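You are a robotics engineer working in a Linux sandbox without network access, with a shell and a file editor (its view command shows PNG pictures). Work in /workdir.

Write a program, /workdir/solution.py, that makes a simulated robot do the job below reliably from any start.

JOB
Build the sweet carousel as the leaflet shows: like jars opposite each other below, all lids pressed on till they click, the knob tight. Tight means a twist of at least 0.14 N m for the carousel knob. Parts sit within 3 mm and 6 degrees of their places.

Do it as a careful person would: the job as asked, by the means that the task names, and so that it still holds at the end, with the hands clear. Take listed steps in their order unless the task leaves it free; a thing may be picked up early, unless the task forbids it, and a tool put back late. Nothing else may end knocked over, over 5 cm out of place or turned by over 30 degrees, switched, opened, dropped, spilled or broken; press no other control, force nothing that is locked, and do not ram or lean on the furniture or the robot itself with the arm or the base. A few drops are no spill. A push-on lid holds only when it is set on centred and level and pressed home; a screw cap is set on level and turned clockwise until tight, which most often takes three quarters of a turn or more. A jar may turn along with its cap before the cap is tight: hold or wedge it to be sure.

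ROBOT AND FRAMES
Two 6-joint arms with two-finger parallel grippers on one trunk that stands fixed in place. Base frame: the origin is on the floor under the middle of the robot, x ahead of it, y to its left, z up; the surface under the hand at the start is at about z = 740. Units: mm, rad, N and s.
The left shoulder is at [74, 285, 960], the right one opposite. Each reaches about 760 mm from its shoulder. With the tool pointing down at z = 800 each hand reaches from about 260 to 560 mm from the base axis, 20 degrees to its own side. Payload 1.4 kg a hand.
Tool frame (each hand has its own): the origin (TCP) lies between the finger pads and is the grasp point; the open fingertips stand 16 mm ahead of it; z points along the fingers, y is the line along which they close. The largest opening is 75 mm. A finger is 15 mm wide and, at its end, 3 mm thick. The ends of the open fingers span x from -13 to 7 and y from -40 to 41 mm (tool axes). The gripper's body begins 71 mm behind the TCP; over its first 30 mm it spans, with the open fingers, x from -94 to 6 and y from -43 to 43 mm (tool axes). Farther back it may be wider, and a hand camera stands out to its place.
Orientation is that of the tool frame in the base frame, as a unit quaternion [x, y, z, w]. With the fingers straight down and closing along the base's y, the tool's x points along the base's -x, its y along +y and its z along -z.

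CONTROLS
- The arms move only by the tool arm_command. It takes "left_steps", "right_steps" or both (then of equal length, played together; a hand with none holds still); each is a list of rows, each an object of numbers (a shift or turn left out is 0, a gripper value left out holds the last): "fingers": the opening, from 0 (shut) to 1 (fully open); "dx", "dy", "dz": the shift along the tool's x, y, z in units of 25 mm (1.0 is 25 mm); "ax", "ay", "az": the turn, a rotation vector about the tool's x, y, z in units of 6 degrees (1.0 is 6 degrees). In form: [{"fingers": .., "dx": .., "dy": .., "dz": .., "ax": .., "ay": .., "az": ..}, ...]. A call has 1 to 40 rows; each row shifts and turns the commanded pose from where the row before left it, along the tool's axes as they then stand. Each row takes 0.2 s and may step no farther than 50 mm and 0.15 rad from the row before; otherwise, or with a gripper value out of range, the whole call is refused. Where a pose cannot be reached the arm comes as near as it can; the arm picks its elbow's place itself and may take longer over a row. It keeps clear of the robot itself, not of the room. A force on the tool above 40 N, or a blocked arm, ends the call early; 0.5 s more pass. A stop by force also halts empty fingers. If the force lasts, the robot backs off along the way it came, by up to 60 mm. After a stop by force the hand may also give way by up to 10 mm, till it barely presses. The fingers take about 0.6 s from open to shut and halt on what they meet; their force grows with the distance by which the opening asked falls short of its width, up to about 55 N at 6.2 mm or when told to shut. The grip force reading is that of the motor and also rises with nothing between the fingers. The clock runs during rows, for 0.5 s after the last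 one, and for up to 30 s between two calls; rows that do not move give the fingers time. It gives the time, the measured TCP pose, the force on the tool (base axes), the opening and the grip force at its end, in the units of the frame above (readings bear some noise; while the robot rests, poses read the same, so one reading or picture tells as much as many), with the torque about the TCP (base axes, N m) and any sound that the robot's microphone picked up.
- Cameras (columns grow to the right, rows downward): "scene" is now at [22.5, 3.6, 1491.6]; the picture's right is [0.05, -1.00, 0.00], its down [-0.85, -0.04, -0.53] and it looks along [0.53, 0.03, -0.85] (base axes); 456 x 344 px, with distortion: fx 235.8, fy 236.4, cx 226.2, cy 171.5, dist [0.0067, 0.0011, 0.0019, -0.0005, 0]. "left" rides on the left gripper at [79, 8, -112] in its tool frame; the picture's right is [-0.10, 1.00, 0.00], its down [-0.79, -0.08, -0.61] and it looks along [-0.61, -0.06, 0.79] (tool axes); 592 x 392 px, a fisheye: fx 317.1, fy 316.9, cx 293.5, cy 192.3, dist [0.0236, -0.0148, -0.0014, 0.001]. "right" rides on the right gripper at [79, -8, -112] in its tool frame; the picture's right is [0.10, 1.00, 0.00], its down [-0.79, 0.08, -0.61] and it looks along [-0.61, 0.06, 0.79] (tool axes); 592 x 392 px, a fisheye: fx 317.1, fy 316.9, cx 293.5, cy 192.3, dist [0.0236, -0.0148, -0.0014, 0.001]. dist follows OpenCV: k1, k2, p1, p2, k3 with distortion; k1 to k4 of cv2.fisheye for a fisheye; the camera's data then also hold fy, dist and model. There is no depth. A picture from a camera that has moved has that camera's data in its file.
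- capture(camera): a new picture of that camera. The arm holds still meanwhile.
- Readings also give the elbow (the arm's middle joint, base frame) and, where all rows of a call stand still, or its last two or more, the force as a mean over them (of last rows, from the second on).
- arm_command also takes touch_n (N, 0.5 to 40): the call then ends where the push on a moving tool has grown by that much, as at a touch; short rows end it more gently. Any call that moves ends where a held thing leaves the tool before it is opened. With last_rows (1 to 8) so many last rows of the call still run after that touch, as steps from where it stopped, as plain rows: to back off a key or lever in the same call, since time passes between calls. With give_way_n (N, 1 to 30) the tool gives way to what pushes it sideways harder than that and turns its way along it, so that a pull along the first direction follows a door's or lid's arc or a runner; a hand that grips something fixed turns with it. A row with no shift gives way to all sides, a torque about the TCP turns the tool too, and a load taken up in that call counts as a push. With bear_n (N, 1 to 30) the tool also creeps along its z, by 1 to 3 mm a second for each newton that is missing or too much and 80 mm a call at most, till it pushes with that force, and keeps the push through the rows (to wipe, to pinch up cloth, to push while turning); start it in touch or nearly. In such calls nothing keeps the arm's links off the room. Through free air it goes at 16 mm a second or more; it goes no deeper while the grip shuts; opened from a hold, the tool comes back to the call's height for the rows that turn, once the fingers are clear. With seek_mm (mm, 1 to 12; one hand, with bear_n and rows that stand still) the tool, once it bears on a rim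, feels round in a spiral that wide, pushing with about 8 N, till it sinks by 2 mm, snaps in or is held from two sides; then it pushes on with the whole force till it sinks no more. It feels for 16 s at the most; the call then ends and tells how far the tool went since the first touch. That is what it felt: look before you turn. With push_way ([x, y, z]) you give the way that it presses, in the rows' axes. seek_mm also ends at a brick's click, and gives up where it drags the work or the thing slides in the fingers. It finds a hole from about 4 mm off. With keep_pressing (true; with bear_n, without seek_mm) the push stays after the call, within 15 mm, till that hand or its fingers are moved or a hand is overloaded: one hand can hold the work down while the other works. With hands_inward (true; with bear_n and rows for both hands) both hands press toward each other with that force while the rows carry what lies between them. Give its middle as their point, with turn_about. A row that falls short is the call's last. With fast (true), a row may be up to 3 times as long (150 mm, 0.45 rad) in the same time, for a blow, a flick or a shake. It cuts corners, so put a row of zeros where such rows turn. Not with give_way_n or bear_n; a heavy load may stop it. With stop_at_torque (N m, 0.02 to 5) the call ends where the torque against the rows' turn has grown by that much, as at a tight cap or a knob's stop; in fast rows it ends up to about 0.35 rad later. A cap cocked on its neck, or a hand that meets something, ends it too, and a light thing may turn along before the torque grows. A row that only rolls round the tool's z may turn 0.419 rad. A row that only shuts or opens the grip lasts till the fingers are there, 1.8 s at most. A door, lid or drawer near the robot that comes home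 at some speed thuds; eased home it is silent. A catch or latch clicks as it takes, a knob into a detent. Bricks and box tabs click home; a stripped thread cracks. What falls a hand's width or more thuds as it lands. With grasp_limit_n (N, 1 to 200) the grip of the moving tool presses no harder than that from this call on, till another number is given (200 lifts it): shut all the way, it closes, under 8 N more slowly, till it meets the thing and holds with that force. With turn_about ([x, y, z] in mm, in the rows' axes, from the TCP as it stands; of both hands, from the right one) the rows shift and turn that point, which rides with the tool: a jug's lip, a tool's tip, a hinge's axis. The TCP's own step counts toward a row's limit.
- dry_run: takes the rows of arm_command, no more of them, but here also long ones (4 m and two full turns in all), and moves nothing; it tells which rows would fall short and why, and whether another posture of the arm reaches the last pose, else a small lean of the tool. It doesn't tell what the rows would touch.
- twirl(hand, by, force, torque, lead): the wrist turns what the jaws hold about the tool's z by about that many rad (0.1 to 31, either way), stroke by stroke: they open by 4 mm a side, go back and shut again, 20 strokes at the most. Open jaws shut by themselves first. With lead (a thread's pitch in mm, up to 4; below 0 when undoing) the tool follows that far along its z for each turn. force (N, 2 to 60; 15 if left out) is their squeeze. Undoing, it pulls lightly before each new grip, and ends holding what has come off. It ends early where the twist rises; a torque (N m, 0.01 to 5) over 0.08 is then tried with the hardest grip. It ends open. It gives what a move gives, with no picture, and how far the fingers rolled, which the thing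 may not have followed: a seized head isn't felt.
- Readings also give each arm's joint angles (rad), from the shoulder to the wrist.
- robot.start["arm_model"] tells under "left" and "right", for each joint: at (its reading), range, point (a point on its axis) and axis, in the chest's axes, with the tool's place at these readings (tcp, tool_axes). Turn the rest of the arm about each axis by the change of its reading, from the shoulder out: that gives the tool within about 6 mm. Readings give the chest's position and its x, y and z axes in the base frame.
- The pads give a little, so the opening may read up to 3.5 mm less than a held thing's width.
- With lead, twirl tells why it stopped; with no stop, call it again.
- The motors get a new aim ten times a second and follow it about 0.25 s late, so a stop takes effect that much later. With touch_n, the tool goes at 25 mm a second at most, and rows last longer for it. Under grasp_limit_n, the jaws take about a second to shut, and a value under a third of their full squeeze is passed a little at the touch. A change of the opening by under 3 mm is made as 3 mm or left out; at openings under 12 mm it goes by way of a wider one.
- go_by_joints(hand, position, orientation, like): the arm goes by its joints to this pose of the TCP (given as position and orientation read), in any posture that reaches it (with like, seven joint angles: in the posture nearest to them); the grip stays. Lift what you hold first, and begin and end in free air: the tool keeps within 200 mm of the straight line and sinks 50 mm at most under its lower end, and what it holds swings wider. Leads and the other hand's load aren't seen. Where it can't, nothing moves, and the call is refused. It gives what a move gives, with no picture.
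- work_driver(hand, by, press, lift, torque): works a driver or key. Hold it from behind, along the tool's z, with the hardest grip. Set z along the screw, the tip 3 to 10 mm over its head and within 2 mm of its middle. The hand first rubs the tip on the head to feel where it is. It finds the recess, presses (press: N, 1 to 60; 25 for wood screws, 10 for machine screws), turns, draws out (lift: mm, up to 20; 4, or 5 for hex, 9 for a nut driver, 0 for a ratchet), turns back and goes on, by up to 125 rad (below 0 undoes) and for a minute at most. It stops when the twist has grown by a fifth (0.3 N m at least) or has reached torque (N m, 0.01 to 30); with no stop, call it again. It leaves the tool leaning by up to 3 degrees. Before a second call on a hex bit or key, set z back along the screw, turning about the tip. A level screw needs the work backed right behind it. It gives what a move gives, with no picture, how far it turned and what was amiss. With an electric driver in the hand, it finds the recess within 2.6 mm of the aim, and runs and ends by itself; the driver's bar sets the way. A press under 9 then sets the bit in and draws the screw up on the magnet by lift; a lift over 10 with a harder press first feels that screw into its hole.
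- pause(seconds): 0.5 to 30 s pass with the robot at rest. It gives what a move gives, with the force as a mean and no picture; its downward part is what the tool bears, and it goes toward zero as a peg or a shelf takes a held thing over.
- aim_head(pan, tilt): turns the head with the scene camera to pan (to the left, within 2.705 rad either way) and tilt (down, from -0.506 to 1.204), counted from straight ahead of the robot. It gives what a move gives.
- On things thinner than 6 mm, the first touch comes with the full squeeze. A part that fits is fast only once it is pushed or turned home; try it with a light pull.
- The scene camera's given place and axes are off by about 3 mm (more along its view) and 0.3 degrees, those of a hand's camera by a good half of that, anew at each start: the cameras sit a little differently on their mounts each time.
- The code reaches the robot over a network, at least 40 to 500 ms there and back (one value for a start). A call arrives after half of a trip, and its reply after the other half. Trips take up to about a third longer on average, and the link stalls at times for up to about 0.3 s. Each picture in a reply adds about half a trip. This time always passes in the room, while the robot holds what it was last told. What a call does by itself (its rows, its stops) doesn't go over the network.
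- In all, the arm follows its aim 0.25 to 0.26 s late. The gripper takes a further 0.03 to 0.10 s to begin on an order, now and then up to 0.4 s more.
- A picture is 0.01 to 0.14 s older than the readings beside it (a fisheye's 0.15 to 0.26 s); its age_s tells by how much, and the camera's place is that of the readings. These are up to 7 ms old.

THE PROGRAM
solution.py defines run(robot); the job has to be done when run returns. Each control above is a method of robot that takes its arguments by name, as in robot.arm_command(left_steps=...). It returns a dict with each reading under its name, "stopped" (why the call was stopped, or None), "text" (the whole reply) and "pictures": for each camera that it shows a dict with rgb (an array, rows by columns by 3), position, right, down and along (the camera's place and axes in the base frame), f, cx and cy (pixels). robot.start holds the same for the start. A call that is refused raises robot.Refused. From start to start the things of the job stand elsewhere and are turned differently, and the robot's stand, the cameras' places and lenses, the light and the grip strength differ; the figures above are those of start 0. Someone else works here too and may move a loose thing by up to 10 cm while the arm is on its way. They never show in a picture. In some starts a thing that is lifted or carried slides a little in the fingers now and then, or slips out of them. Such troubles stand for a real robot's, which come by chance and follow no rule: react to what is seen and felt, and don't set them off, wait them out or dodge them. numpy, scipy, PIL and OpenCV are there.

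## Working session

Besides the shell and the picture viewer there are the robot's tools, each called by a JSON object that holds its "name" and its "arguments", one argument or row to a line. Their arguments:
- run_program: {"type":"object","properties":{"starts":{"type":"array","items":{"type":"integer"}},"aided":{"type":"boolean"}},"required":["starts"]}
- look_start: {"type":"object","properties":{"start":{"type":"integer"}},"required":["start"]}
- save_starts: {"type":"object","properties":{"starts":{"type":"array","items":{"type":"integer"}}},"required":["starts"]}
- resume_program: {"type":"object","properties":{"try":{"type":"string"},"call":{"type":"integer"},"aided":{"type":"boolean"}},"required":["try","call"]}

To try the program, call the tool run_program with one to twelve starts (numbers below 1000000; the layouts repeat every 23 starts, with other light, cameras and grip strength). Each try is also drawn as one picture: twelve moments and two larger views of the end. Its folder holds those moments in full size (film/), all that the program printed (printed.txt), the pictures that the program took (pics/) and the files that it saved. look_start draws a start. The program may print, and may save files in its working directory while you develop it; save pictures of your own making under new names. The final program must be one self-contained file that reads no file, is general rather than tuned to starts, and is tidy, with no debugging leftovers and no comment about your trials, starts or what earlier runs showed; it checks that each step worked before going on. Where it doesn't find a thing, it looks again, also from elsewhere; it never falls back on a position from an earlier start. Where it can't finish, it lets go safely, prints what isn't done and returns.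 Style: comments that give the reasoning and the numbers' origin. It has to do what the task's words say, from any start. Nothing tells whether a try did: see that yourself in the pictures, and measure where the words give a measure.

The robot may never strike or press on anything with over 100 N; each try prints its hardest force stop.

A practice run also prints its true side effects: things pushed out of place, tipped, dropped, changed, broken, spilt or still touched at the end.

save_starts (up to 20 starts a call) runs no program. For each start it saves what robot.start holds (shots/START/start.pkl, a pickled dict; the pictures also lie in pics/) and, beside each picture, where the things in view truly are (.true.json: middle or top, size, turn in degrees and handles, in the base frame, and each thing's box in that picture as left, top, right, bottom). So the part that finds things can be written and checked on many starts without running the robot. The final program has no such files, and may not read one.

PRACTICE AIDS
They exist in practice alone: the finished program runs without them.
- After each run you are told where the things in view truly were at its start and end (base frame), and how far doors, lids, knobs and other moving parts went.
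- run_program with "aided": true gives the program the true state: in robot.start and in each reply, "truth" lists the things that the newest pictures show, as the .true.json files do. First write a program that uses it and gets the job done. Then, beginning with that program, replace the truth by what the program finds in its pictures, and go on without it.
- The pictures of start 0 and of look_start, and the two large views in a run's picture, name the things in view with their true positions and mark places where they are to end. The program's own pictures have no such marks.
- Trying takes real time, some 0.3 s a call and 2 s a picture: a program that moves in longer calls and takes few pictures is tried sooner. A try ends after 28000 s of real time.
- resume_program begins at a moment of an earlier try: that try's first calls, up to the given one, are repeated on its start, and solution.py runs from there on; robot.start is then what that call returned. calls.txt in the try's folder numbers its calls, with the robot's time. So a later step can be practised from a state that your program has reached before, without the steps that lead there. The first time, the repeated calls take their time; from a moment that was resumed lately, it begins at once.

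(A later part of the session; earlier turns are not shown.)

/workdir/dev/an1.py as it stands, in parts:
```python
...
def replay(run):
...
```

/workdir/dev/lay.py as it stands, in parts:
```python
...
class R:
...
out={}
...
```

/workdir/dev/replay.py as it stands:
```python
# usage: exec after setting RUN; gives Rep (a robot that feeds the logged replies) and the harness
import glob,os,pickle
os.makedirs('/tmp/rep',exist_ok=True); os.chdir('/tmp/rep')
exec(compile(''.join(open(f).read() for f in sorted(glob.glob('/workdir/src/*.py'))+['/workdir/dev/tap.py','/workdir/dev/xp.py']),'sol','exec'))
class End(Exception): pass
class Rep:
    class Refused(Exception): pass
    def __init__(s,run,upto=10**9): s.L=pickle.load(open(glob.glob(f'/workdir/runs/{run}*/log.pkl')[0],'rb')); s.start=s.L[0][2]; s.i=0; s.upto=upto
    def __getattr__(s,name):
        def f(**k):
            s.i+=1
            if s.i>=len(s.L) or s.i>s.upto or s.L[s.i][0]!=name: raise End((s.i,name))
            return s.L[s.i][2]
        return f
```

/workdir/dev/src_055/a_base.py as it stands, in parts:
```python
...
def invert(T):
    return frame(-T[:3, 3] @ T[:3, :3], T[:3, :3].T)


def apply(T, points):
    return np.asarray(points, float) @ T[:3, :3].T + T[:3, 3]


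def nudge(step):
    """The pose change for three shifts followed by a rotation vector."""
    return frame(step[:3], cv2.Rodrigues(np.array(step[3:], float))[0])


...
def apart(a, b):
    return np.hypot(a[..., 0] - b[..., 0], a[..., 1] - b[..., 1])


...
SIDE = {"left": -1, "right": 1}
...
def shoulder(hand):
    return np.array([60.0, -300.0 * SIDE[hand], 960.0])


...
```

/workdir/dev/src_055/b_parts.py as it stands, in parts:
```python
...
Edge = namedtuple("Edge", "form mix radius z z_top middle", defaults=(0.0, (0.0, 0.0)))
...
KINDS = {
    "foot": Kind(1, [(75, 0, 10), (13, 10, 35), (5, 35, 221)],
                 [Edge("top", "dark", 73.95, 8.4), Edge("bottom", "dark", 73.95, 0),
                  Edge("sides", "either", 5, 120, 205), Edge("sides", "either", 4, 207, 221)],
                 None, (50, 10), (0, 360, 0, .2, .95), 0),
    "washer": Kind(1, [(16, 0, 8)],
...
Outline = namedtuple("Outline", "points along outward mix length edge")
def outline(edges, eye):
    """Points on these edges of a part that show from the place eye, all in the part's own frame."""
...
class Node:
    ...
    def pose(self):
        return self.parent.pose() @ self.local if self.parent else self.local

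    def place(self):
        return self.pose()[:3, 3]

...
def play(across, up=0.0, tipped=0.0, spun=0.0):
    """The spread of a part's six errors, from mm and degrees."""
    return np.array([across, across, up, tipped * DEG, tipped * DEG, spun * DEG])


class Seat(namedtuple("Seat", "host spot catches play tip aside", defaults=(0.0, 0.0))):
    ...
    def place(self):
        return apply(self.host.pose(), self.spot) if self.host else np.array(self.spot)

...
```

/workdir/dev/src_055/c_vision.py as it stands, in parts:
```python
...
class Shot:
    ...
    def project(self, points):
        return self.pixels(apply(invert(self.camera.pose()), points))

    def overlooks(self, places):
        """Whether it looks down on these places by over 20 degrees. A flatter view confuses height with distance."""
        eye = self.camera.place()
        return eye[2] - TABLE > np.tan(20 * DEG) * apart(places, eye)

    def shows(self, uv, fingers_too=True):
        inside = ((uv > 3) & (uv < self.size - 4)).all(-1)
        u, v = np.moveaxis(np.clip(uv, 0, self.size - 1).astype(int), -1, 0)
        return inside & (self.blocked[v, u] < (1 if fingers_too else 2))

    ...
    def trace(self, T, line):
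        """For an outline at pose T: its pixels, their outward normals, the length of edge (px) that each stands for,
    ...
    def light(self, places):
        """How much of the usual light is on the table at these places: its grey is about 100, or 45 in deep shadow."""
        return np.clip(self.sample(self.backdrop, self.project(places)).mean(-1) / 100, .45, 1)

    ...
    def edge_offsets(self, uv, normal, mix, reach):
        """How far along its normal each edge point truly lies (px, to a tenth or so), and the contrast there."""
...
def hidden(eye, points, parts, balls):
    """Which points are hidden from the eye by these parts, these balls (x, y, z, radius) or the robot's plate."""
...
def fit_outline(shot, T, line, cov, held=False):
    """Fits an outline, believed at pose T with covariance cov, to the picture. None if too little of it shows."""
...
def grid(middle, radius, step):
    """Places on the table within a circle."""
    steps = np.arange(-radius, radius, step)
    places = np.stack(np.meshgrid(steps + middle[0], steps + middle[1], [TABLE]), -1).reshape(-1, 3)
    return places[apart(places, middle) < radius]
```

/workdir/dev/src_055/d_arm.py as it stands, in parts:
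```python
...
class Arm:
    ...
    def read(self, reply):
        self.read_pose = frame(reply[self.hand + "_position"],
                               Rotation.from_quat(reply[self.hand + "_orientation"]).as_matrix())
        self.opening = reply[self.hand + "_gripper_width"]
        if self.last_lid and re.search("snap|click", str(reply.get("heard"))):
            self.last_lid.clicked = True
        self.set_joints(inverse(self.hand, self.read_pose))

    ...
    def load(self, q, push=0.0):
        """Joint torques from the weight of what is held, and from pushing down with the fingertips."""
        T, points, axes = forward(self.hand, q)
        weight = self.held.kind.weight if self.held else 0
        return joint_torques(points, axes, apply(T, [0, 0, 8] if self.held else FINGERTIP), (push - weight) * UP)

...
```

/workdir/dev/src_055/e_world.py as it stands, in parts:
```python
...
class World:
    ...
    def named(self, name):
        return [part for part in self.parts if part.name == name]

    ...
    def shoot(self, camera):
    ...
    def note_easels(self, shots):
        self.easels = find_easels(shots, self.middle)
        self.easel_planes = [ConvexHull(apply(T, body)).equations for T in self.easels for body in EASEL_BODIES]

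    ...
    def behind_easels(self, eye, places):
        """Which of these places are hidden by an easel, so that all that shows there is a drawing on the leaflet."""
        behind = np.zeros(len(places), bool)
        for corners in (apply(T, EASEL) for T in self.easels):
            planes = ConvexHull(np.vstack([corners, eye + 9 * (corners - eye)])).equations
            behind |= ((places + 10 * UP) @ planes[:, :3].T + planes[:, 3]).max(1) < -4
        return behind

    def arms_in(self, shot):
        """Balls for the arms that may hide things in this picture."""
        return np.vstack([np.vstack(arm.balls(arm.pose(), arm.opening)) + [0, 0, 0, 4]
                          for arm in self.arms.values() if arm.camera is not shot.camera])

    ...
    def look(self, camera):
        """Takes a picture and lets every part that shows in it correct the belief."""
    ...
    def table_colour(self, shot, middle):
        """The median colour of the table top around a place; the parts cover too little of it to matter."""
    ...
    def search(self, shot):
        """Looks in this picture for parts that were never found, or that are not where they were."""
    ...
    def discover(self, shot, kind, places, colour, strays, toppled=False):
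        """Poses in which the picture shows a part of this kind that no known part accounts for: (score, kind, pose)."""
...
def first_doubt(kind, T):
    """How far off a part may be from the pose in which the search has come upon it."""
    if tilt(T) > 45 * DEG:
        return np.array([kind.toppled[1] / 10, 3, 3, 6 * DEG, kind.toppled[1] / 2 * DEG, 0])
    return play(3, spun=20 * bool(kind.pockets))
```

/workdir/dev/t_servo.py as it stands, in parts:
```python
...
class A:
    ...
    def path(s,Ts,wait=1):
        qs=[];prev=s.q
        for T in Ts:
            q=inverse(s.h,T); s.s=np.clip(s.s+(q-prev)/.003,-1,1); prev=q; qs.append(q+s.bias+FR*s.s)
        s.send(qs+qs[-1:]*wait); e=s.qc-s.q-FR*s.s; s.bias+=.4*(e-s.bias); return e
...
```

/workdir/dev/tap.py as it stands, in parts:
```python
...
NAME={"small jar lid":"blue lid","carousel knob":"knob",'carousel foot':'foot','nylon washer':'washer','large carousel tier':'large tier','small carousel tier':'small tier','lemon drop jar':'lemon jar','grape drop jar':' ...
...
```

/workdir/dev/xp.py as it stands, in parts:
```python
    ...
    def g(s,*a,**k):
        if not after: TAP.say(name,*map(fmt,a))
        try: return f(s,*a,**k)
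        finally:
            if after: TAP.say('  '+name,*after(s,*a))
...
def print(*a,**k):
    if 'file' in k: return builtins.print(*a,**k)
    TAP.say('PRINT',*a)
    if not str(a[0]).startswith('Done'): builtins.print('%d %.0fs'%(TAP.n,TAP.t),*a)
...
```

```bash
cd /workdir && cat src/h_job.py
```

```text
# ---------------------------------------------------------------- the job

# How far the hand may lean. Tipped backward, it lifts its camera over the robot's plate, for parts that stand by it.
EASY_LEANS = np.array([32, 38, 44, 50, 53, 56]) * DEG
LEANS = np.r_[EASY_LEANS, np.array([25, 60, 15, 64, 68, 0, -15]) * DEG, STRETCH]
LIDS = ("white lid", "blue lid")
HEMMED_IN = 2.5         # the strain of a pick with about 5 mm to spare
# Heights above the foot's underside: the top of the threaded stud, and the spindle's shoulder below it.
STUD_TOP, SHOULDER = 221.0, 208.0
# The knob rests 4 mm down on the stud and is tight with its underside about on the shoulder.
KNOB_REST, KNOB_PITCH = STUD_TOP - 4, 1.25
POCKET_FLOOR, POCKET_DEPTH = 3.0, 7.0
LID_DEPTH = 7.6         # how far a lid comes down over its jar: 7 mm when set on, 8.3 when pressed home
TIPS_APART = 14.0       # the opening for pressing with both fingertips


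class Job(Hands):
    def fitted(self, *names):
        return [part for name in names for part in self.world.named(name) if part.fitted]

    def facing(self, arm, tier, place):
        """The turn of a tier that brings this place on it to the side nearest the arm."""
        return wrap(bearing(shoulder(arm.hand) - tier.place()) - bearing(place - tier.place()))

    def far_round(self, arm, tier, place):
        """A cost for working far round a tier, where the spindle and the jars get between the camera and the place."""
        return (self.facing(arm, tier, place) / (100 * DEG)) ** 4

    @staticmethod
    def bother(angle):
        """What turning a tier by this angle costs, on the scale of the planner's strain."""
        return 1 + .4 * abs(angle) if angle else 0

    # -- from the table into a seat

    def settings(self, arm, part, seats):
        """For each lean, the best (cost, seat, turn of its tier) for this arm to set such a part into."""
        options = {lean: [] for lean in LEANS}
        tier, ways = seats[0].tier(), [(seats, 0)]
        if tier:
            seat = min(seats, key=lambda seat: abs(self.facing(arm, tier, seat.place())))
            if abs(self.facing(arm, tier, seat.place())) > 20 * DEG:
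                ways.append(([seat], self.facing(arm, tier, seat.place())))
        for some, angle in ways:
            with (tier or part).turned(angle):
                planner = self.planner(arm)
                for seat, lean in itertools.product(some, LEANS):
                    strain = planner.setting(part, usual_hold(part.kind, lean), seat)[0]
                    strain += self.far_round(arm, tier, seat.place()) if tier else 0
                    options[lean].append((strain + self.bother(angle), seat, angle))
        return {lean: cheapest(options[lean]) for lean in LEANS}

    def plans(self, parts, seats):
        """Ways to get on with these like parts, each a cost and an action with its arguments."""
        picks, sets = {}, {}
        for arm in self.arms:
            planner = self.planner(arm)
            for lean, setting in self.settings(arm, parts[0], seats).items():
                # At a middling lean the hand's camera sees both the sides and the tops of things.
                unease = ((lean - 38 * DEG) / (35 * DEG)) ** 2
                picks[arm, lean] = cheapest((planner.pick(part, lean)[0] + unease + part.grudge(arm, lean), part)
                                            for part in parts)
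                sets[arm, lean] = setting[0] + unease, *setting[1:]
        for (arm, lean), (cost, part) in picks.items():
            more, seat, angle = sets[arm, lean]
            action = (self.turn_tier, seat.tier(), angle) if angle else (self.bring, arm, part, lean, seat)
            yield cost + more, *action
        # A part that no single hold can bring to its seat is first stood where a better hold can be had.
        giver = min(picks, key=lambda key: picks[key][0])
        taker = min((key for key in sets if 0 < key[1] <= 50 * DEG), key=lambda key: sets[key][0])
        yield picks[giver][0] + sets[taker][0] + 2.5, self.hand_on, picks[giver][1], *giver, *taker

    def advance(self, seats):
        """Does the next thing toward fitting one more part. seats lists, for each kind, the seats that it may take."""
        self.find(seats)
        for part in self.world.parts:
            if part.fallen() and part.origin:
                # A closer look may show that it hasn't fallen after all.
                return self.find([part.name])
            if part.fallen():
                return self.stand_up(part) if part.lies() else self.lay_down(part)
        if any(self.make_room(part) for part in self.movable() if part.name not in seats):
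            return
        waiting = [part for name in seats for part in self.world.named(name) if not part.fitted]
        # A part that sits badly blocks its seat, so it is set anew first.
        waiting = [part for part in waiting if part.seat] or waiting
        kinds = {part.name: [other for other in waiting if other.name == part.name] for part in waiting}
        cost, action, *arguments = cheapest(plan for name in kinds for plan in self.plans(kinds[name], seats[name]))
        if cost < np.inf:
            action(*arguments)
        elif not self.clear_way(waiting[0]):
            # All that is left is to look again, as it may have been misjudged.
            part, arm = waiting[0], self.nearest_arms(waiting[0].place())[0]
            if part.seat:
                return self.confirm(arm, part)
            self.peek(arm, part.place())
            raise Trouble(f"no arm can bring the {part.name} to its place")

    def movable(self):
        """The parts that may be stood elsewhere on the table for a while; four attempts are the most for each."""
        return [part for part in self.world.on_table() if part.kind.grip and not part.fallen() and part.moves < 4]

    def easiest_pick(self, part, *until, gone=()):
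        """The least strain of taking a part, with the heading, the arm and the lean for it."""
        return cheapest((*planner.pick(part, lean, gone=gone), planner.arm, lean)
                        for planner in (self.planner(arm, *until) for arm in self.arms) for lean in LEANS)

    def make_room(self, part):
        """Moves a part that is wanted later, if the growing carousel would hem it in. True if something was moved."""
        later = [self.planner(arm, part.name) for arm in self.nearest_arms(part.place())]
        if any(planner.pick(part, lean)[0] < HEMMED_IN for lean in LEANS for planner in later):
            return False
        now, later = self.easiest_pick(part)[0], self.easiest_pick(part, part.name)[0]
        return self.move_aside(part) if now + 1 < later else later == np.inf and self.clear_way(part)

    def clear_way(self, part):
        """Moves the neighbour that is most in the way of taking a part, if it is the neighbours that prevent it."""
        others = [other for other in self.movable() if other is not part]
        strain, heading, arm, lean = self.easiest_pick(part, gone=others)
        if strain + 1 >= self.easiest_pick(part)[0]:
            return False
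        return self.unblock(arm, grasp_pose(part.place(), part.kind, heading, lean), part.kind, others)

    def unblock(self, arm, T, kind, others):
        """Moves the one of these parts that is most in the way of the hand at T."""
        hand = as_blobs(np.vstack(arm.balls(T, open_width(kind))))
        other = min(others, key=lambda other: gaps(hand, np.array(part_blobs(other, other.pose()))).min())
        return self.move_aside(other, hand[hand[:, 2] - hand[:, 5] < CLUTTER_TOP + 10])

    def move_aside(self, part, shunned=()):
        strain, _, arm, lean = self.easiest_pick(part)
        if strain < np.inf:
            self.hand_on(part, arm, lean, self.nearest_arms(self.world.named("foot")[0].place())[0], 38 * DEG, shunned)
        return strain < np.inf

    def hand_on(self, part, arm, lean, taker, its_lean, shunned=()):
        part.moves += 1
        seat = self.free_spot(arm, part, usual_hold(part.kind, lean), 0.0, taker, its_lean, shunned)
        if seat is None:
            part.attempts.append((arm, lean))
            raise Trouble(f"there is no free spot for the {part.name}")
        self.bring(arm, part, lean, seat)

    def bring(self, arm, part, lean, seat):
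        part.attempts.append((arm, lean))
        heading = self.planner(arm).pick(part, lean)[1]
        # A tier is heavy for its narrow hub. At full stretch the pads meet a part short of its middle, where a hard
        # grip would squeeze it away.
        force = 200 if part.kind.pockets else 15 if lean == STRETCH else 35
        if self.take(arm, part, lambda: grasp_pose(part.place(), part.kind, heading, lean), force):
            self.deliver(arm, part, seat)

    def deliver(self, arm, part, seat):
        arm.last_lid = part if part.name in LIDS and seat.host else None
        for tries_left in (2, 1, 0):
            try:
                self.lower(arm, seat)
                if part.name == "knob" and seat.host:
                    self.start_thread(arm, seat)
                break
            except Trouble as trouble:
                holds = self.still_holds(arm)
                # What slips out right over its seat has most likely dropped into it.
                if not holds and seat.host and apart(part.place(), seat.place()) < 5:
                    break
                if not holds or not tries_left:
                    raise
                print(f"Once more, as {trouble}.")
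        self.let_go(arm, seat)
        if seat.host:
            self.confirm(arm, part)

    # -- standing up what has fallen over

    def side_grasps(self, part, gone=()):
        """The hand takes a lying part lengthwise, and stands it up by changing its own lean. The ways to do so, best
        first, each (cost, arm, lean with the part upright, tool pose in the part's frame, tip at letting go)."""
        kind, lying, ways = part.kind, tilt(part.pose()), []
        # A squat jar tipped by 25 degrees falls onto its bottom; its limit is 42. The other parts must stand straight.
        most_tip = (25 if kind.glass else 4) * DEG
        # The camera must clear the table: see grasp_pose.
        most_lean = 60 * DEG + np.arcsin((kind.grip[2] - 30) / 156)
        leans, rolls = np.arange(-30, 61, 6) * DEG, np.arange(-30, 31, 15) * DEG
        for arm in self.arms:
            planner = self.planner(arm)
            for end, lean, roll in itertools.product((1, -1), leans, rolls):
                upright = lean + end * lying
                grasp = frame(R=turn(2, roll + np.pi * (end < 0))) @ invert(side_hold(kind, upright))
                T = part.pose() @ grasp
                cost = planner.strain([T, hovering(kind, T)], (open_width(kind), 0), touched=(part, "table"), gone=gone)
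                if cost == np.inf or arm.lowest(T, open_width(kind)) < TABLE + 1:
                    continue
                cost += (roll / (25 * DEG)) ** 2 + part.grudge(arm, upright)
                tip = np.clip(upright - np.clip(upright, 0, most_lean), -most_tip, most_tip)
                if -40 * DEG < upright - tip < most_lean + DEG:
                    unease = (tip / most_tip) ** 2 + (min(upright - tip, 0) / (25 * DEG)) ** 2
                    ways.append((cost + unease, arm, upright, grasp, tip))
                # Failing that, it is laid down again where the arm is more nimble.
                ways.append((cost + 15 + (lean / (40 * DEG) - .6) ** 2, arm, upright, grasp, end * lying))
        return sorted(ways, key=lambda way: way[0])

    def stand_up(self, part):
        hopeless = set()
        for _, arm, lean, grasp, tip in self.side_grasps(part):
            seat = (arm, lean, tip) not in hopeless and self.free_spot(arm, part, side_hold(part.kind, lean), tip)
            if seat:
                part.attempts.append((arm, lean))
                if self.take(arm, part, lambda: part.pose() @ grasp):
                    self.deliver(arm, part, seat)
                return
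            hopeless.add((arm, lean, tip))
        others = self.movable()
        if not any(self.unblock(arm, part.pose() @ grasp, part.kind, others)
                   for _, arm, _, grasp, _ in self.side_grasps(part, others)[:5] if others):
            raise Trouble(f"no arm can pick the fallen {part.name} up")

    def lay_down(self, part):
        """The wrist can't turn a part right over near the table, so one that stands on its head is first laid down.
        That leaves the hand tipped backward, the less so the more it leaned."""
        picks = [(self.planner(arm).pick(part, lean)[0] + part.grudge(arm, lean) - 3 * lean, arm, lean)
                 for arm in self.arms for lean in EASY_LEANS[2:]]
        for cost, arm, lean in sorted(picks, key=lambda pick: pick[0]):
            seat = cost < np.inf and self.free_spot(arm, part, usual_hold(part.kind, lean), 80 * DEG)
            if seat:
                return self.bring(arm, part, lean, seat)
        if not self.clear_way(part) and not self.move_aside(part):
            raise Trouble(f"no arm can pick the upturned {part.name} up")

    # -- turning a tier

    def turn_tier(self, tier, angle):
        """Turns a tier toward this angle by leading one of its jars round; a fingertip on the plate would slip."""

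        def heading(arm, jar):
            # Halfway between the arm's own plane and facing the spindle.
            own = bearing(jar.place() - shoulder(arm.hand))
            return own + wrap(bearing(tier.place() - jar.place()) - own) / 2

        def at(arm, jar, lean, turned=0.0):
            with tier.turned(turned):
                return grasp_pose(jar.place(), jar.kind, heading(arm, jar), lean)

        jars, options = [part for part in self.world.parts if part.parent is tier and part.fitted], [(np.inf,)]
        for arm in self.arms:
            worst = dict.fromkeys(itertools.product(jars, EASY_LEANS), 0)
            for share in np.linspace(0, 1, 6):
                with tier.turned(share * angle):
                    planner = self.planner(arm)
                    for jar, lean in worst:
                        T = at(arm, jar, lean)
                        strain = planner.strain([T, hovering(jar.kind, T)], open_width(jar.kind), touched=(jar, tier))
                        worst[jar, lean] = max(worst[jar, lean], strain + self.far_round(arm, tier, jar.place()))
                options += [(strain + 3 * (1 - share), arm, *how, share * angle)
                            for how, strain in worst.items() if share > .3]
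        strain, *how = cheapest(options)
        if strain == np.inf:
            raise Trouble(f"no arm can turn the {tier.name}")
        arm, jar, lean, angle = how
        if not self.reach(arm, jar, partial(at, arm, jar, lean)):
            return
        self.pinch(arm, jar, 15)
        hold = invert(arm.pose()) @ jar.pose()
        try:
            arm.follow([at(arm, jar, lean, u * angle) for u in pace(abs(angle) / .2)], free=False, rest=2)
        finally:
            before, after = (bearing(place - tier.place()) for place in (jar.place(), (arm.pose() @ hold)[:3, 3]))
            tier.spin_by(after - before, 0)
            self.world.jostle(jar, spun=15)
            arm.grip(open_width(jar.kind, 7))
            self.withdraw(arm, jar, tier)
        self.confirm(arm, jar)

    def learn_spin(self, arm, tier):
        if tier.spin_unknown():
            self.world.look("scene")
        for aside in (0, .6, -.6):
            if tier.spin_unknown():
                self.peek(arm, tier.place(), 280, 45 * DEG, aside)
        if tier.spin_unknown():
            raise Trouble(f"can't see how the {tier.name} is turned")

    # -- pressing a lid home

    def pressing_pose(self, arm, lid, lean, height=0):
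        top = apply(lid.pose(), [0, 0, lid.kind.height])
        return fingertip_pose(top + height * UP, bearing(top - shoulder(arm.hand)), lean)

    def pressings(self, lid):
        """Ways to press a lid, each (cost, turn of its tier, arm, lean, lid). An upright, near hand pushes hardest."""
        tier = lid.seat.tier()
        for arm in self.arms:
            facing = self.facing(arm, tier, lid.place())
            for angle in (0, facing) if abs(facing) > 15 * DEG else (0,):
                with tier.turned(angle):
                    planner = self.planner(arm)
                    poses = {lean: [self.pressing_pose(arm, lid, lean, height) for height in (-5, 25)]
                             for lean in np.arange(5, 41, 5) * DEG}
                for lean, (low, high) in poses.items():
                    # Lids click at up to 18 N. Off to the side, the push also turns the tier.
                    weak = max(0, 23 + 3 * lid.failures - arm.strength(low)) / 3
                    aside = ((facing - angle) / (55 * DEG / (1 + lid.failures))) ** 4
                    strain = planner.strain([low, high], TIPS_APART, touched=lid.chain()[:2])
                    yield strain + weak + aside + self.bother(angle), angle, arm, lean, lid

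    def press(self, arm, lean, lid):
        self.travel(arm, self.pressing_pose(arm, lid, lean, 25), TIPS_APART)
        self.world.belief.loosen(lid, play(1, 1, 1.5))
        self.confirm(arm, lid)
        self.travel(arm, self.pressing_pose(arm, lid, lean, 25), TIPS_APART)
        touch, force, arm.last_lid = self.pressing_pose(arm, lid, lean), 6, lid
        try:
            # A light push first tips the tier as far as it goes. Each harder one starts from where the arm's links
            # have given way to.
            down = arm.eased(lambda u: shifted(touch, 25 * (1 - u) * UP), 12)
            arm.follow(down + [touch] * 3, free=False, push=[0] * len(down) + [2, 4, force])
            touch = arm.pose()
            for more in np.unique(np.minimum([17, 21, 25, 29], arm.strength(touch))):
                arm.follow([shifted(touch, (arm.pose() - touch)[2, 3] * UP)] * 4, free=False,
                           push=np.linspace(force, more, 5)[1:], rest=2)
                force = more
                if lid.clicked:
                    break
            arm.follow([touch] * 5, free=False, push=np.linspace(force, 0, 6)[1:], rest=0)
        except Trouble as trouble:
            print(f"Pressing ended early, as {trouble}.")
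        self.world.jostle(lid, spun=15)
        self.withdraw(arm, *lid.chain()[:2])
        self.world.belief.loosen(lid, play(1, 1, 1.5))
        self.confirm(arm, lid)
        lid.fast = lid.clicked
        if not lid.fast:
            lid.failures += 1
            # After two presses without a click it is lifted off and set on anew.
            lid.fitted = lid.failures % 2 == 1
            raise Trouble(f"the {lid.name} did not click at {force:.0f} N")

    # -- screwing the knob on
    # The hand can't point straight down at that height, so it leans and swings about the spindle instead of rolling.

    def start_thread(self, arm, seat):
        """Turns the knob a little while it is still held, so that its thread bites before the fingers open."""
        planner, hold, heading = self.planner(arm), arm.held.local, heading_of(arm.pose())

        def at(angle):
            return tool_for(hold, seat.place() - 4 * UP, heading - angle)

        angle = next((angle for angle in np.arange(60, 20, -10) * DEG
                      if planner.strain([at(angle)], arm.opening, touched=(seat.host,)) < 2), 20 * DEG)
        arm.follow([at(u * angle) for u in pace(angle / .09)], free=False)

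    def swings(self, knob):
        """Ways to work the knob, each (cost, arm, lean, how far the hand can swing to either side)."""
        for arm in self.arms:
            planner, own = self.planner(arm), bearing(knob.place() - shoulder(arm.hand))
            for lean, span in itertools.product(np.arange(30, 61, 6) * DEG, np.arange(20, 61, 10) * DEG):
                poses = [grasp_pose(knob.place(), knob.kind, own + u * span, lean) for u in (1, -1, 0)]
                yield planner.strain(poses, open_width(knob.kind, 6), touched=knob.chain()) + 2 / span, arm, lean, span

    def screw(self):
        """Step: turns the knob clockwise, stroke by stroke, till the pads slip on it."""
        if not self.stack("knob", KNOB_REST):
            return False
        world, knob = self.world, self.fitted("knob")[0]
        if knob.fast:
            return True
        cost, arm, lean, span = cheapest(self.swings(knob))
        if cost == np.inf:
            raise Trouble("no arm can turn the knob")
        own, opening = bearing(knob.place() - shoulder(arm.hand)), open_width(knob.kind, 6)
        sink = KNOB_PITCH * span / np.pi

        def at(angle, height=0):
            return grasp_pose(knob.place() + height * UP, knob.kind, own + angle, lean)

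        self.travel(arm, shifted(at(span, 25), -15 * ray(own + span)), opening)
        world.look(arm.hand)
        arm.move(at(span))
        firm = 0
        try:
            # Half as many strokes again as the thread's length calls for.
            for stroke in range(int(1.5 * (KNOB_REST - SHOULDER) / sink) + 4):
                self.pinch(arm, knob, 45)
                # The stroke ends before it has slowed down, as the twist in the pads relaxes within a second.
                poses = [at(span * (1 - 2 * u), -1 - sink * u) for u in pace(2 * span / .13)[:-3]]
                reply = arm.follow(poses, free=False, rest=0)
                # Turning freely, the joints' friction reads as up to 0.1 N m; at 45 N the pads slip at about 0.3.
                firm = firm + 1 if reply[arm.hand + "_moment"][2] > .22 else 0
                knob.local[2, 3] = max(SHOULDER + .5, knob.local[2, 3] - sink * (firm == 0))
                world.belief.loosen(knob, play(0, .5))
                # After the last stroke the hand swings back only halfway, where it has most room to leave.
                back = span if firm == 2 else 2 * span
                arm.follow([at(u * back - span) for u in pace(back / .145)], opening)
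                if firm == 2:
                    break
                if stroke % 6 == 5:
                    world.look(arm.hand)
        finally:
            arm.grip(opening)
            self.withdraw(arm, knob)
        knob.seat = knob.seat._replace(spot=np.array([0, 0, SHOULDER + 1]))
        world.belief.loosen(knob, play(.5, 2.5, 1.5))
        world.jostle(self.fitted("small tier")[0], spun=15)
        if firm < 2:
            raise Trouble("the knob turns without getting tight")
        self.confirm(arm, knob)
        knob.fast = True
        return True

    # -- the steps: each call does one more thing, and tells whether the step is complete

    def stack(self, name, height):
        """Step: threads a part onto the spindle, to rest with its underside at this height."""
        if not self.fitted(name):
            self.find(["foot"])
            catches = tuple(edge - height for edge in (STUD_TOP, SHOULDER) if edge > height)
            # The holes are up to 0.4 mm wider than the spindle, which lets a tier lean by a few degrees.
            loose = play(.5, .6, 2.5) if KINDS[name].pockets else play(.3, .4, .7)
            self.advance({name: [Seat(self.world.named("foot")[0], np.array([0, 0, height]), catches, loose)]})
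        return bool(self.fitted(name))

    def fill(self, tier_name, *names):
        """Step: stands jars in a tier's pockets. With two kinds, those alike go opposite each other."""
        tier = self.fitted(tier_name)[0]
        pockets = [Seat(tier, np.r_[place, POCKET_FLOOR], (POCKET_DEPTH,), play(.7, .4, .7))
                   for place in tier.kind.pockets]
        filled = {i: jar.name for i, pocket in enumerate(pockets) for jar in self.fitted(*names)
                  if np.array_equal(jar.seat.spot, pocket.spot)}
        if len(filled) < len(pockets):
            self.learn_spin(self.nearest_arms(tier.place())[0], tier)
            self.advance({name: [pocket for i, pocket in enumerate(pockets) if i not in filled
                                 and all((other == name) == ((i - k) % len(names) == 0) for k, other in filled.items())]
                          for name in names if len(self.fitted(name)) < KINDS[name].count})
        return len(filled) == len(pockets)

    def cap(self, name, *jar_names):
        """Step: sets a lid on each jar and presses it till it clicks. The tier is turned only when nothing is handy."""
        jars, lids = self.fitted(*jar_names), self.fitted(name)
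        bare = [jar for jar in jars if not any(lid.parent is jar for lid in lids)]
        if not bare and all(lid.fast for lid in lids):
            return True
        tier = jars[0].parent
        self.learn_spin(self.nearest_arms(tier.place())[0], tier)
        ways = [way for lid in lids if not lid.fast for way in self.pressings(lid)]
        cost, angle, *how = cheapest(ways + [(1e9, 0)])
        if how and not angle:
            self.press(*how)
        elif bare:
            self.advance({name: [Seat(jar, (jar.kind.height - LID_DEPTH) * UP, (LID_DEPTH,), play(.3, .7, 1))
                                 for jar in bare]})
        elif how:
            self.turn_tier(tier, angle)
        else:
            raise Trouble(f"no arm can press the {name}")
        return False

    def persist(self, steps):
        """Works on the first of these steps that isn't complete, till all are. So a mishap to an earlier step is
        mended too. When the same trouble comes for the third time, the table is looked over afresh; at the sixth time
        it gives up."""
        troubles, times = [], 0
        for _ in range(60):
            try:
                self.empty_hands()
                if times == 3:
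                    times = 0
                    self.look_afresh()
                if all(step(*arguments) for _, step, *arguments in steps):
                    return
            except (Trouble, self.robot.Refused) as trouble:
                troubles.append(str(trouble))
                times = troubles.count(str(trouble))
                if times == 6:
                    raise Trouble(trouble)
                print(f"Trying again, as {trouble}.")
        raise Trouble("it does not get on")

    def finish(self):
        """Leaves nothing in the fingers, at the third attempt if need be, and both arms clear of the table."""
        for action, *arguments in 3 * [(self.empty_hands,)] + [(self.park, arm) for arm in self.arms]:
            try:
                action(*arguments)
            except (Trouble, self.robot.Refused) as trouble:
                print(f"While clearing the hands: {trouble}.")

    def steps(self):
        """The leaflet's steps; the foot already stands on the table. Each part rests on the one before it."""
        return [("the washer", self.stack, "washer", 35),
                ("the large tier", self.stack, "large tier", 43),
                ("the large jars", self.fill, "large tier", "grape jar", "lemon jar"),
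                ("the white lids", self.cap, "white lid", "grape jar", "lemon jar"),
                ("the sleeve", self.stack, "sleeve", 73),
                ("the small tier", self.stack, "small tier", 148),
                ("the knob", self.screw),
                ("the mint jars", self.fill, "small tier", "mint jar"),
                ("the blue lids", self.cap, "blue lid", "mint jar")]


def run(robot):
    job = Job(robot)
    steps, done = job.steps(), 0
    try:
        job.survey()
        for done, (what, *_) in enumerate(steps):
            job.persist(steps[:done + 1])
            print(f"Done: {what}.")
    except Exception as trouble:
        # Whatever has gone wrong, it is said what is left, and the hands are cleared.
        print(f"Giving up, as {trouble}. Not done: {', '.join(what for what, *_ in steps[done:])}.")
    finally:
        job.finish()
```

```bash
cd /workdir && cat dev/tap.py dev/xp.py; ls runs | grep -E '^05[1-6]' | tr '\n' ' '; ls runs/056_start130 | head -30 | tr '\n' ' '
```

```text
# ======== development harness
import pickle, io, os, time, traceback, sys
np.set_printoptions(suppress=True,precision=1,linewidth=220)
NAME={"small jar lid":"blue lid","carousel knob":"knob",'carousel foot':'foot','nylon washer':'washer','large carousel tier':'large tier','small carousel tier':'small tier','lemon drop jar':'lemon jar','grape drop jar':'grape jar','mint drop jar':'mint jar','spindle sleeve':'sleeve','large jar lid':'white lid'}
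class Tap:
    def __init__(s,r): s.r=r; s.start=r.start; s.Refused=r.Refused; s.LOG=[('start',None,r.start)]; s.n=0; s.truth=r.start.get('truth'); s.t=0; s.f=open('trace.txt','w')
    def say(s,*a): print(f'[{s.n} {s.t:.0f}s]',*a,file=s.f,flush=True)
    def __getattr__(s,name):
        def f(**k):
            r=getattr(s.r,name)(**k); s.n+=1; s.LOG.append((name,k,r)); s.t=r.get('time',s.t)
            if r.get('truth'): s.truth=r['truth']
            for l in r['text'].split('\n'):
                if name!='capture' and l and ('out of reach' in l or not l.startswith(('left','right','chest','head','time','stops so far'))): s.say('  TEXT',l[:400])
            return r
        return f
class Pk(pickle.Pickler):
    def persistent_id(s,o):
        if isinstance(o,Tap): return 'tap'
        if isinstance(o,type) and globals().get(o.__name__) is o and o.__module__==Tap.__module__: return o.__name__
        if isinstance(o,Kind): return (['kind:'+n for n in KINDS if KINDS[n] is o]+['kinx:'+n for n in UPTURNED if UPTURNED[n] is o])[0]
class Upk(pickle.Unpickler):
    def persistent_load(s,i): return TAP if i=='tap' else KINDS[i[5:]] if i.startswith('kind:') else UPTURNED[i[5:]] if i.startswith('kinx:') else globals()[i]
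def checkpoint(b,tag):
    with open(f'ck_{tag}.pkl','wb') as f: Pk(f).dump((TAP.n,b))
    TAP.say('CHECKPOINT',tag)
def restore(path):
    n,b=Upk(open(path,'rb')).load(); TAP.n=n; return b
def short(p): return p.name[0]+p.name.split()[-1][0]+str([q for q in p.belief.owners if getattr(q,'name',0)==p.name].index(p))
_look=World.look
def look(s,camera):
    before={p:p.place() for p in s.parts}
    shot=_look(s,camera); im=cv2.resize(shot.image[...,::-1].astype(np.uint8),None,fx=1.5,fy=1.5,interpolation=cv2.INTER_CUBIC)
    for p,line in s.outlines(shot,[p for p in s.parts if p.sighting and not p.lost]).items():
        uv=shot.trace(p.pose(),line)[0]
        for u in uv[shot.shows(uv,p.parent is not shot.camera.parent)]: cv2.circle(im,tuple(np.round(((u+.5)*1.5-.5)*16).astype(int).tolist()),10,(255,255,0) if p.sighting.share else (0,0,255),-1,cv2.LINE_AA,4)
    cv2.imwrite(f'o{TAP.n:03d}.jpg',im if camera=='scene' else im[::-1,::-1])
    def jump(p): return 999 if p not in before else np.linalg.norm(p.place()-before[p])
    TAP.say('  look',camera,' '.join('%s:%.1f/%d'%(short(p),p.sighting.share,p.sighting.surprise)+('*%d'%jump(p) if jump(p)>5 else '')+'!'*int(p.lost) for p in s.parts if p.sighting and (p.sighting.share<.6 or p.sighting.surprise>8 or isinstance(p.parent,Arm) or jump(p)>5)),'n',sum(s.seen(p) for p in s.parts))
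    return shot
World.look=look
def true(name,near=None):
    c=[t for t in TAP.truth or [] if NAME.get(t['name'],t['name'])==name]
    if near is not None and c: c=[min(c,key=lambda t:np.linalg.norm(np.array(t['centre'])-near))]
    return [(t['centre'],t['foot_top_z'],t['tilt'],t['yaw']) for t in c]
def run(robot):
    global TAP
    TAP=Tap(robot)
    try: main(TAP)
    except Exception: traceback.print_exc(file=sys.stdout); traceback.print_exc(file=TAP.f)
    finally: pickle.dump(TAP.LOG,open('log.pkl','wb')); TAP.f.close()
def fmt(x):
    if isinstance(x,Part): return short(x)+str(x.place().round().astype(int))
    if isinstance(x,Arm): return x.hand
    if isinstance(x,Seat): return 'seat'+str(x.place().round().astype(int))
    if isinstance(x,float): return '%.0f'%(x/DEG)
    return str(x)[:20]
def logged(cls,name,after=None):
    f=getattr(cls,name)
    def g(s,*a,**k):
        if not after: TAP.say(name,*map(fmt,a))
        try: return f(s,*a,**k)
        finally:
            if after: TAP.say('  '+name,*after(s,*a))
    setattr(cls,name,g)
for n in ('bring','turn_tier','press','hand_on','start_thread'): logged(Job,n)
logged(World,'lose'); logged(Job,'stand_up'); logged(Job,'lay_down')
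logged(Job,'reach',lambda s,arm,part,g:(arm.hand,'miss',(g()-arm.pose())[:3,3]@turn(2,heading_of(arm.pose())),'hd %.0f'%(wrap(heading_of(g())-bearing(part.place()-shoulder(arm.hand)))/DEG),'down %.0f'%(180-tilt(g())/DEG),'q3 %.2f'%arm.q[2],tru(part)))
_cen=World.centred
def centred(s,p,seat):
    TAP.say('  in',(p.place()-seat.place())@turn(2,heading_of(p.parent.pose()))); _cen(s,p,seat)
World.centred=centred
def tru(p):
    t=true(p.name,p.place()+p.kind.solids[-1][2]/2*UP)
    if not t: return ''
    d=apply(p.pose(),[0,0,p.kind.solids[-1][2]/2])-t[0][0]
    return 'err%s t%s'%(d,t[0][2]) if np.linalg.norm(d)<25 else ''
logged(Job,'inspect',lambda s,arm,seat,_:(arm.held.place()-seat.place(),'sd %.2f'%(s.spread(arm.held,seat.host) if seat.host else 0),'tilt %.1f'%(tilt(arm.held.pose())/DEG),tru(arm.held),tru(seat.host) if seat.host else ''))
logged(Job,'lower',lambda s,arm,seat:(arm.held.place()-seat.place(),'hd %.0f'%(wrap(heading_of(arm.pose())-bearing(seat.place()-shoulder(arm.hand)))/DEG),'q3 %.2f'%arm.q[2]))
_settle=Part.settle
def settle(p,slack=0):
    if sys._getframe(1).f_code.co_name=='confirm': TAP.say('  fitted',short(p),p.local[:3,3]-p.seat.spot,'tilt %.1f'%(tilt(p.local)/DEG),'share %.2f'%p.sighting.share,tru(p))
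    _settle(p,slack)
Part.settle=settle
_spin=Part.spin_by
def spin_by(p,a,d):
    if p.parent: TAP.say('  spin',short(p),'%.0f'%(a/DEG))
    _spin(p,a,d)
Part.spin_by=spin_by
_follow=Arm.follow
def follow(a,poses,opening=None,free=True,push=0.0,rest=1):
    r=_follow(a,poses,opening,free,push,rest); c=sys._getframe(1).f_code.co_name
    if c=='lower': TAP.say('  wiggle',(a.pose()[:3,3]-poses[-1][:3,3])@turn(2,heading_of(a.pose())))
    if c=='turn_tier' or c=='press' and np.max(push)>5: TAP.say('  push %.0f'%np.ravel(push)[-1],a.pose()[:3,3]-poses[-1][:3,3],np.array(r[a.hand+'_force']))
    if c=='screw' and not free: TAP.say('  stroke %.2f'%r[a.hand+'_moment'][2],a.pose()[:3,3]-poses[-1][:3,3],'z %.1f'%TAP.job.world.named('knob')[0].local[2,3])
    return r
Arm.follow=follow
import builtins
def print(*a,**k):
    if 'file' in k: return builtins.print(*a,**k)
    TAP.say('PRINT',*a)
    if not str(a[0]).startswith('Done'): builtins.print('%d %.0fs'%(TAP.n,TAP.t),*a)
def whole(robot,resume=None,first=0,last=9):
    job=TAP.job=restore(resume) if resume else Job(robot); steps=list(enumerate(job.steps()))[first:last]
    try:
        if not resume:
            job.survey(); TAP.say('LAYOUT',[(p.name,p.place()[:2].round().tolist()) for p in job.world.parts]); checkpoint(job,'0')
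        for i,st in steps:
            job.persist(job.steps()[:i+1]); print('Done',st[0]); checkpoint(job,str(i+1))
    except (Trouble,robot.Refused) as t: print('GIVING UP',t)
    job.finish(); print('end')
051_start72 051_start84 051_start85 051_start86 051_start87 051_start88 051_start89 051_start90 051_start91 051_start92 051_start93 051_start94 053_start100 053_start101 053_start102 053_start103 053_start104 053_start88 053_start90 053_start95 053_start96 053_start97 053_start98 053_start99 054_start105 054_start107 054_start108 054_start109 054_start110 054_start111 054_start112 054_start113 054_start114 054_start115 054_start116 054_start99 055_start117 055_start118 055_start119 055_start120 055_start121 055_start122 055_start123 055_start124 055_start125 055_start126 055_start127 055_start99 056_start128 056_start130 056_start131 056_start132 056_start133 056_start134 056_start135 056_start136 056_start137 056_start138 056_start139 056_start140 calls.txt ck_0.pkl ck_1.pkl ck_2.pkl ck_3.pkl film film.png log.pkl o004.jpg o006.jpg o008.jpg o011.jpg o013.jpg o014.jpg o016.jpg o019.jpg o021.jpg o026.jpg o032.jpg o034.jpg o039.jpg o041.jpg o042.jpg o055.jpg o057.jpg o059.jpg o061.jpg o066.jpg o067.jpg o069.jpg 
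```

```bash
cd /workdir && cat > dev/slv.py <<'EOF'
# dataset of sleeve finds in recorded surveys (standing and lying), real or not
import sys,re
exec(open('/workdir/dev/replay.py').read())
World.look=_look
class TAP:
    say=staticmethod(lambda *a:0)
class Stub:
    def __init__(s,start): s.start=start; s.r=None
    def capture(s,**k): return s.r
    def pause(s,**k): return s.last
runs={}
for d in sorted(glob.glob('/workdir/runs/0*_start*')):
    k=int(d.split('start')[1])
    if os.path.exists(d+'/trace.txt') and 'LAYOUT' in open(d+'/trace.txt').read() and int(d.split('/')[-1][:3])>=30: runs[k]=d
NAME['nylon washer']='washer'
ROWS=[]; SH=[]
exec(open('/workdir/dev/slv_feat.py').read())
for k in sorted(runs)[int(sys.argv[1])::2]:
    if len(sys.argv)>2 and str(k) not in sys.argv[2:]: continue
    d=runs[k]; cf='/workdir/v/sv_%03d.pkl'%k
    if not os.path.exists(cf):
        L=pickle.load(open(d+'/log.pkl','rb'))
        lay=eval(re.search(r'LAYOUT (.*)',open(d+'/trace.txt').read())[1]); T=[(n,np.array(p)) for n,p in lay]
        tr=[(NAME.get(t['name']),np.array(t['centre'][:2])) for n,_,r in L[:45] for t in r.get('truth') or []]
        T=[t for t in tr if t[0]]+T
        pickle.dump((L[:24],T),open(cf,'wb'))
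    L,T=pickle.load(open(cf,'rb')); R=Stub(L[0][2]); w=World(R); n_hand=0; first=None
    if k==130: T=[t for t in T if t[0]!='sleeve' or t[1][1]>0]
    real=lambda name,place:any(n==name and apart(q,place)<25 for n,q in T)
    for idx,(n,kk,r) in enumerate(L[1:22]):
        if n in('arm_command','pause'):
            R.last=r
            for a in w.arms.values(): a.read(r)
        if n=='capture':
            c=kk['camera']; R.r=r
            if first is None:
                if c!='scene': break
                first=w.shoot(c); ef='/workdir/v/se_%03d.pkl'%k
                if not os.path.exists(ef): pickle.dump(find_easels([first],w.middle),open(ef,'wb'))
                find_easels_,find_easels=find_easels,lambda *a:pickle.load(open(ef,'rb')); w.note_easels([first]); find_easels=find_easels_
            elif c=='scene': continue
            shot=w.look(c); n_hand+=c!='scene'
            for p in w.parts:
                if p.sighting is not None and not p.lost: SH.append((k,idx+1,c,p.name,real(p.name,p.place()),p.sighting.share,p.sighting.length,np.linalg.norm(p.place()-shot.camera.place())))
            for f in sleeve_finds(w,shot):
                ROWS.append(dict(f,k=k,n=idx+1,cam=c,real=real('sleeve',f['place']) and not f['toppled'],onreal=real('sleeve',f['place'])))
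            if n_hand==4: break
pickle.dump((ROWS,SH),open('/workdir/v/slv_%s.pkl'%sys.argv[1],'wb'))
builtins.print(len(ROWS),len(SH))
EOF
cat > dev/slv_feat.py <<'EOF'
def sleeve_finds(w,shot,name='sleeve'):
    kind=KINDS[name]
    places=grid(w.middle,750,3)
    reach=np.min([apart(places,shoulder(h)) for h in SIDE],0)
    likely=(reach<800)&(reach>120)&shot.overlooks(places)&~w.behind_easels(shot.camera.place(),places)
    colour=w.table_colour(shot,w.middle); out=[]
    if colour is None or not likely.any(): return out
    strays=w.named(name)
    eye=shot.camera.place(); balls=w.arms_in(shot); known=[(p,p.pose(),1) for p in w.parts if not p.lost and p not in strays]
    for toppled in (False,True):
        pl=places[likely]
        if toppled: pl=pl[apart(pl,w.middle)<520]
        if not len(pl): continue
        for score,_,T in w.discover(shot,kind,pl,colour,strays,toppled):
            line=outline(kind.edges,apply(invert(T),eye)); line.mix[:]/=shot.light(T[:3,3])
            used=~hidden(eye,apply(T,line.points),known,balls); line=Outline(*(c[used] for c in line))
            doubt=first_doubt(kind,T)*[1,1,1,1,1,0]+(not toppled)*play(0,.5)
            seen=fit_outline(shot,T,line,np.diag(doubt**2))
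            if not seen: continue
            T2=T@nudge(seen.step)
            uv,normal,length,_=shot.trace(T2,line); sh=shot.shows(uv)
            off,con=shot.edge_offsets(uv,normal,line.mix,2); ok=(abs(off)<1)&(con>10)
            per=[(ok[sh&(line.edge==i)].mean() if (sh&(line.edge==i)).any() else np.nan) for i in range(5)]
            ext=[]
            for z0,z1 in((-30,-8),(83,105)):
                l2=outline([Edge('sides','either',11,z0,z1)],apply(invert(T2),eye))
                if len(l2.points)==0: ext+= [np.nan]*2; continue
                u2,n2,_,_=shot.trace(T2,l2); o2,c2=shot.edge_offsets(u2,n2,l2.mix,2); g=(abs(o2)<1.5)&(c2>10); h=len(g)//2
                ext+=[g[:h].mean(),g[h:].mean()]
            c=shot.project(apply(T2,[0,0,37])); r=int(max(14,55*shot.focal[0]/np.linalg.norm(T2[:3,3]-eye)))
            crop=cv2.resize(cv2.getRectSubPix(np.uint8(shot.image),(2*r,2*r),tuple(map(float,c))),(96,96),interpolation=cv2.INTER_CUBIC)
            out.append(dict(toppled=toppled,score=score,place=apply(T2,[0,0,37*toppled]),share=seen.share,length=seen.length,per=per,ext=ext,dist=np.linalg.norm(T2[:3,3]-eye),crop=crop,T=T2))
    return out
EOF
export OMP_NUM_THREADS=1; (time python dev/slv.py 0) > v/slv0.txt 2>&1 & (time python dev/slv.py 1) > v/slv1.txt 2>&1; wait; cat v/slv0.txt v/slv1.txt
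```

```text
Still running in the background as job /tmp/bash_jobs.1000/a588634e857b (pid 17259).
```

```bash
cd /workdir; ps aux | grep slv | head; ls v/sv_*.pkl | wc -l; cat v/slv0.txt v/slv1.txt; for p in $(pgrep -f 'dev/slv.py'); do py-spy dump -p $p 2>/dev/null | head -20; done
```

```text
agent    17491  0.0  0.0   4320  2664 ?        S    20:37   0:00 grep slv
82
```

```bash
cd /workdir && ls -lu --time-style=full-iso v/sv_*.pkl | awk '{print $7,$9}' | sort | tail -8; ls v/sv_*.pkl | tr '\n' ' '; ls -d runs/0[3-9]*_start* | sed 's/.*start//' | sort -un | wc -l
```

```text
18:33:40.800695312 v/sv_099.pkl
18:33:42.451524394 v/sv_098.pkl
18:33:47.582768058 v/sv_101.pkl
18:33:48.423621088 v/sv_100.pkl
18:33:53.174441825 v/sv_103.pkl
18:33:54.551546793 v/sv_102.pkl
18:33:59.468061638 v/sv_129.pkl
18:34:00.399010044 v/sv_104.pkl
v/sv_000.pkl v/sv_002.pkl v/sv_003.pkl v/sv_005.pkl v/sv_008.pkl v/sv_009.pkl v/sv_010.pkl v/sv_011.pkl v/sv_012.pkl v/sv_013.pkl v/sv_014.pkl v/sv_015.pkl v/sv_016.pkl v/sv_017.pkl v/sv_018.pkl v/sv_019.pkl v/sv_020.pkl v/sv_021.pkl v/sv_022.pkl v/sv_028.pkl v/sv_034.pkl v/sv_037.pkl v/sv_043.pkl v/sv_044.pkl v/sv_045.pkl v/sv_046.pkl v/sv_047.pkl v/sv_048.pkl v/sv_049.pkl v/sv_050.pkl v/sv_051.pkl v/sv_052.pkl v/sv_053.pkl v/sv_054.pkl v/sv_055.pkl v/sv_058.pkl v/sv_059.pkl v/sv_061.pkl v/sv_062.pkl v/sv_063.pkl v/sv_064.pkl v/sv_065.pkl v/sv_066.pkl v/sv_067.pkl v/sv_068.pkl v/sv_069.pkl v/sv_070.pkl v/sv_071.pkl v/sv_072.pkl v/sv_073.pkl v/sv_074.pkl v/sv_075.pkl v/sv_076.pkl v/sv_077.pkl v/sv_078.pkl v/sv_079.pkl v/sv_080.pkl v/sv_081.pkl v/sv_082.pkl v/sv_083.pkl v/sv_084.pkl v/sv_085.pkl v/sv_086.pkl v/sv_087.pkl v/sv_088.pkl v/sv_089.pkl v/sv_090.pkl v/sv_091.pkl v/sv_092.pkl v/sv_093.pkl v/sv_094.pkl v/sv_095.pkl v/sv_096.pkl v/sv_097.pkl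 v/sv_098.pkl v/sv_099.pkl v/sv_100.pkl v/sv_101.pkl v/sv_102.pkl v/sv_103.pkl v/sv_104.pkl v/sv_129.pkl 120
```

```bash
cd /workdir; ls v/sv_*.pkl | wc -l; cat v/slv0.txt v/slv1.txt
```

```text
82
```

```bash
cd /workdir && for i in $(seq 1 28); do n=$(ls v/sv_*.pkl | wc -l); [ $n -gt 82 ] && break; sleep 20; done; ls v/sv_*.pkl | wc -l
```

```text
82
```

```bash
cd /workdir && pkill -f dev/slv.py; sleep 1; export OMP_NUM_THREADS=1; (time python -m cProfile -s cumtime dev/slv.py 0 0) 2>&1 | head -30
```

```text
11 75
         2200362 function calls (2184340 primitive calls) in 64.239 seconds

   Ordered by: cumulative time

   ncalls  tottime  percall  cumtime  percall filename:lineno(function)
    380/1    0.004    0.000   64.241   64.241 {built-in method builtins.exec}
        1    0.002    0.002   64.241   64.241 slv.py:1(<module>)
       21    0.026    0.001   61.062    2.908 sol:1401(discover)
       21    2.317    0.110   60.563    2.884 sol:663(candidates)
        5    0.021    0.004   57.238   11.448 <string>:1(sleeve_finds)
      544    2.169    0.004   38.712    0.071 sol:683(<genexpr>)
      861    0.046    0.000   19.538    0.023 sol:520(project)
     4067    0.004    0.000   17.215    0.004 einsumfunc.py:1057(einsum)
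     4067   17.211    0.004   17.211    0.004 {built-in method numpy._core._multiarray_umath.c_einsum}
     5729   12.348    0.002   15.553    0.003 sol:505(pixels)
      339    0.947    0.003   11.172    0.033 sol:556(edge_strength)
    38488   10.799    0.000   10.799    0.000 {method 'reduce' of 'numpy.ufunc' objects}
        5    0.002    0.000    6.521    1.304 sol:1206(look)
        5    0.022    0.004    5.399    1.080 sol:1357(search)
     1197    0.336    0.000    5.224    0.004 {built-in method builtins.sum}
     1017    1.464    0.001    4.682    0.005 sol:558(<genexpr>)
     5359    4.047    0.001    4.050    0.001 sol:52(apply)
     1568    1.184    0.001    3.605    0.002 sol:528(shows)
     3694    0.032    0.000    3.559    0.001 sol:533(sample)
    15250    0.010    0.000    3.412    0.000 {method 'sum' of 'numpy.ndarray' objects}
    15250    0.005    0.000    3.402    0.000 _methods.py:49(_sum)
     3694    2.800    0.001    2.800    0.001 {remap}
     5306    0.507    0.000    2.483    0.000 sol:87(unit)
     9638    0.321    0.000    1.996    0.000 _linalg.py:2623(norm)
```

```bash
cd /workdir && sed -i 's/for toppled in (False,True):/for toppled in (False,True)[:1+(k%7==0)]:/; s/apart(pl,w.middle)<520/apart(pl,w.middle)<450/' dev/slv_feat.py && sed -i 's/^pickle.dump((ROWS,SH)/    pickle.dump((ROWS,SH)/; s/^builtins.print(len(ROWS),len(SH))/    builtins.print(k,len(ROWS),len(SH),flush=True)/' dev/slv.py && export OMP_NUM_THREADS=1; cd /workdir; (python dev/slv.py 0 > v/slv0.txt 2>&1 &) ; (python dev/slv.py 1 > v/slv1.txt 2>&1 &); sleep 560; tail -n 2 v/slv0.txt v/slv1.txt
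```

```text
==> v/slv0.txt <==
86 139 2375
88 140 2442

==> v/slv1.txt <==
87 137 2399
89 138 2470
```

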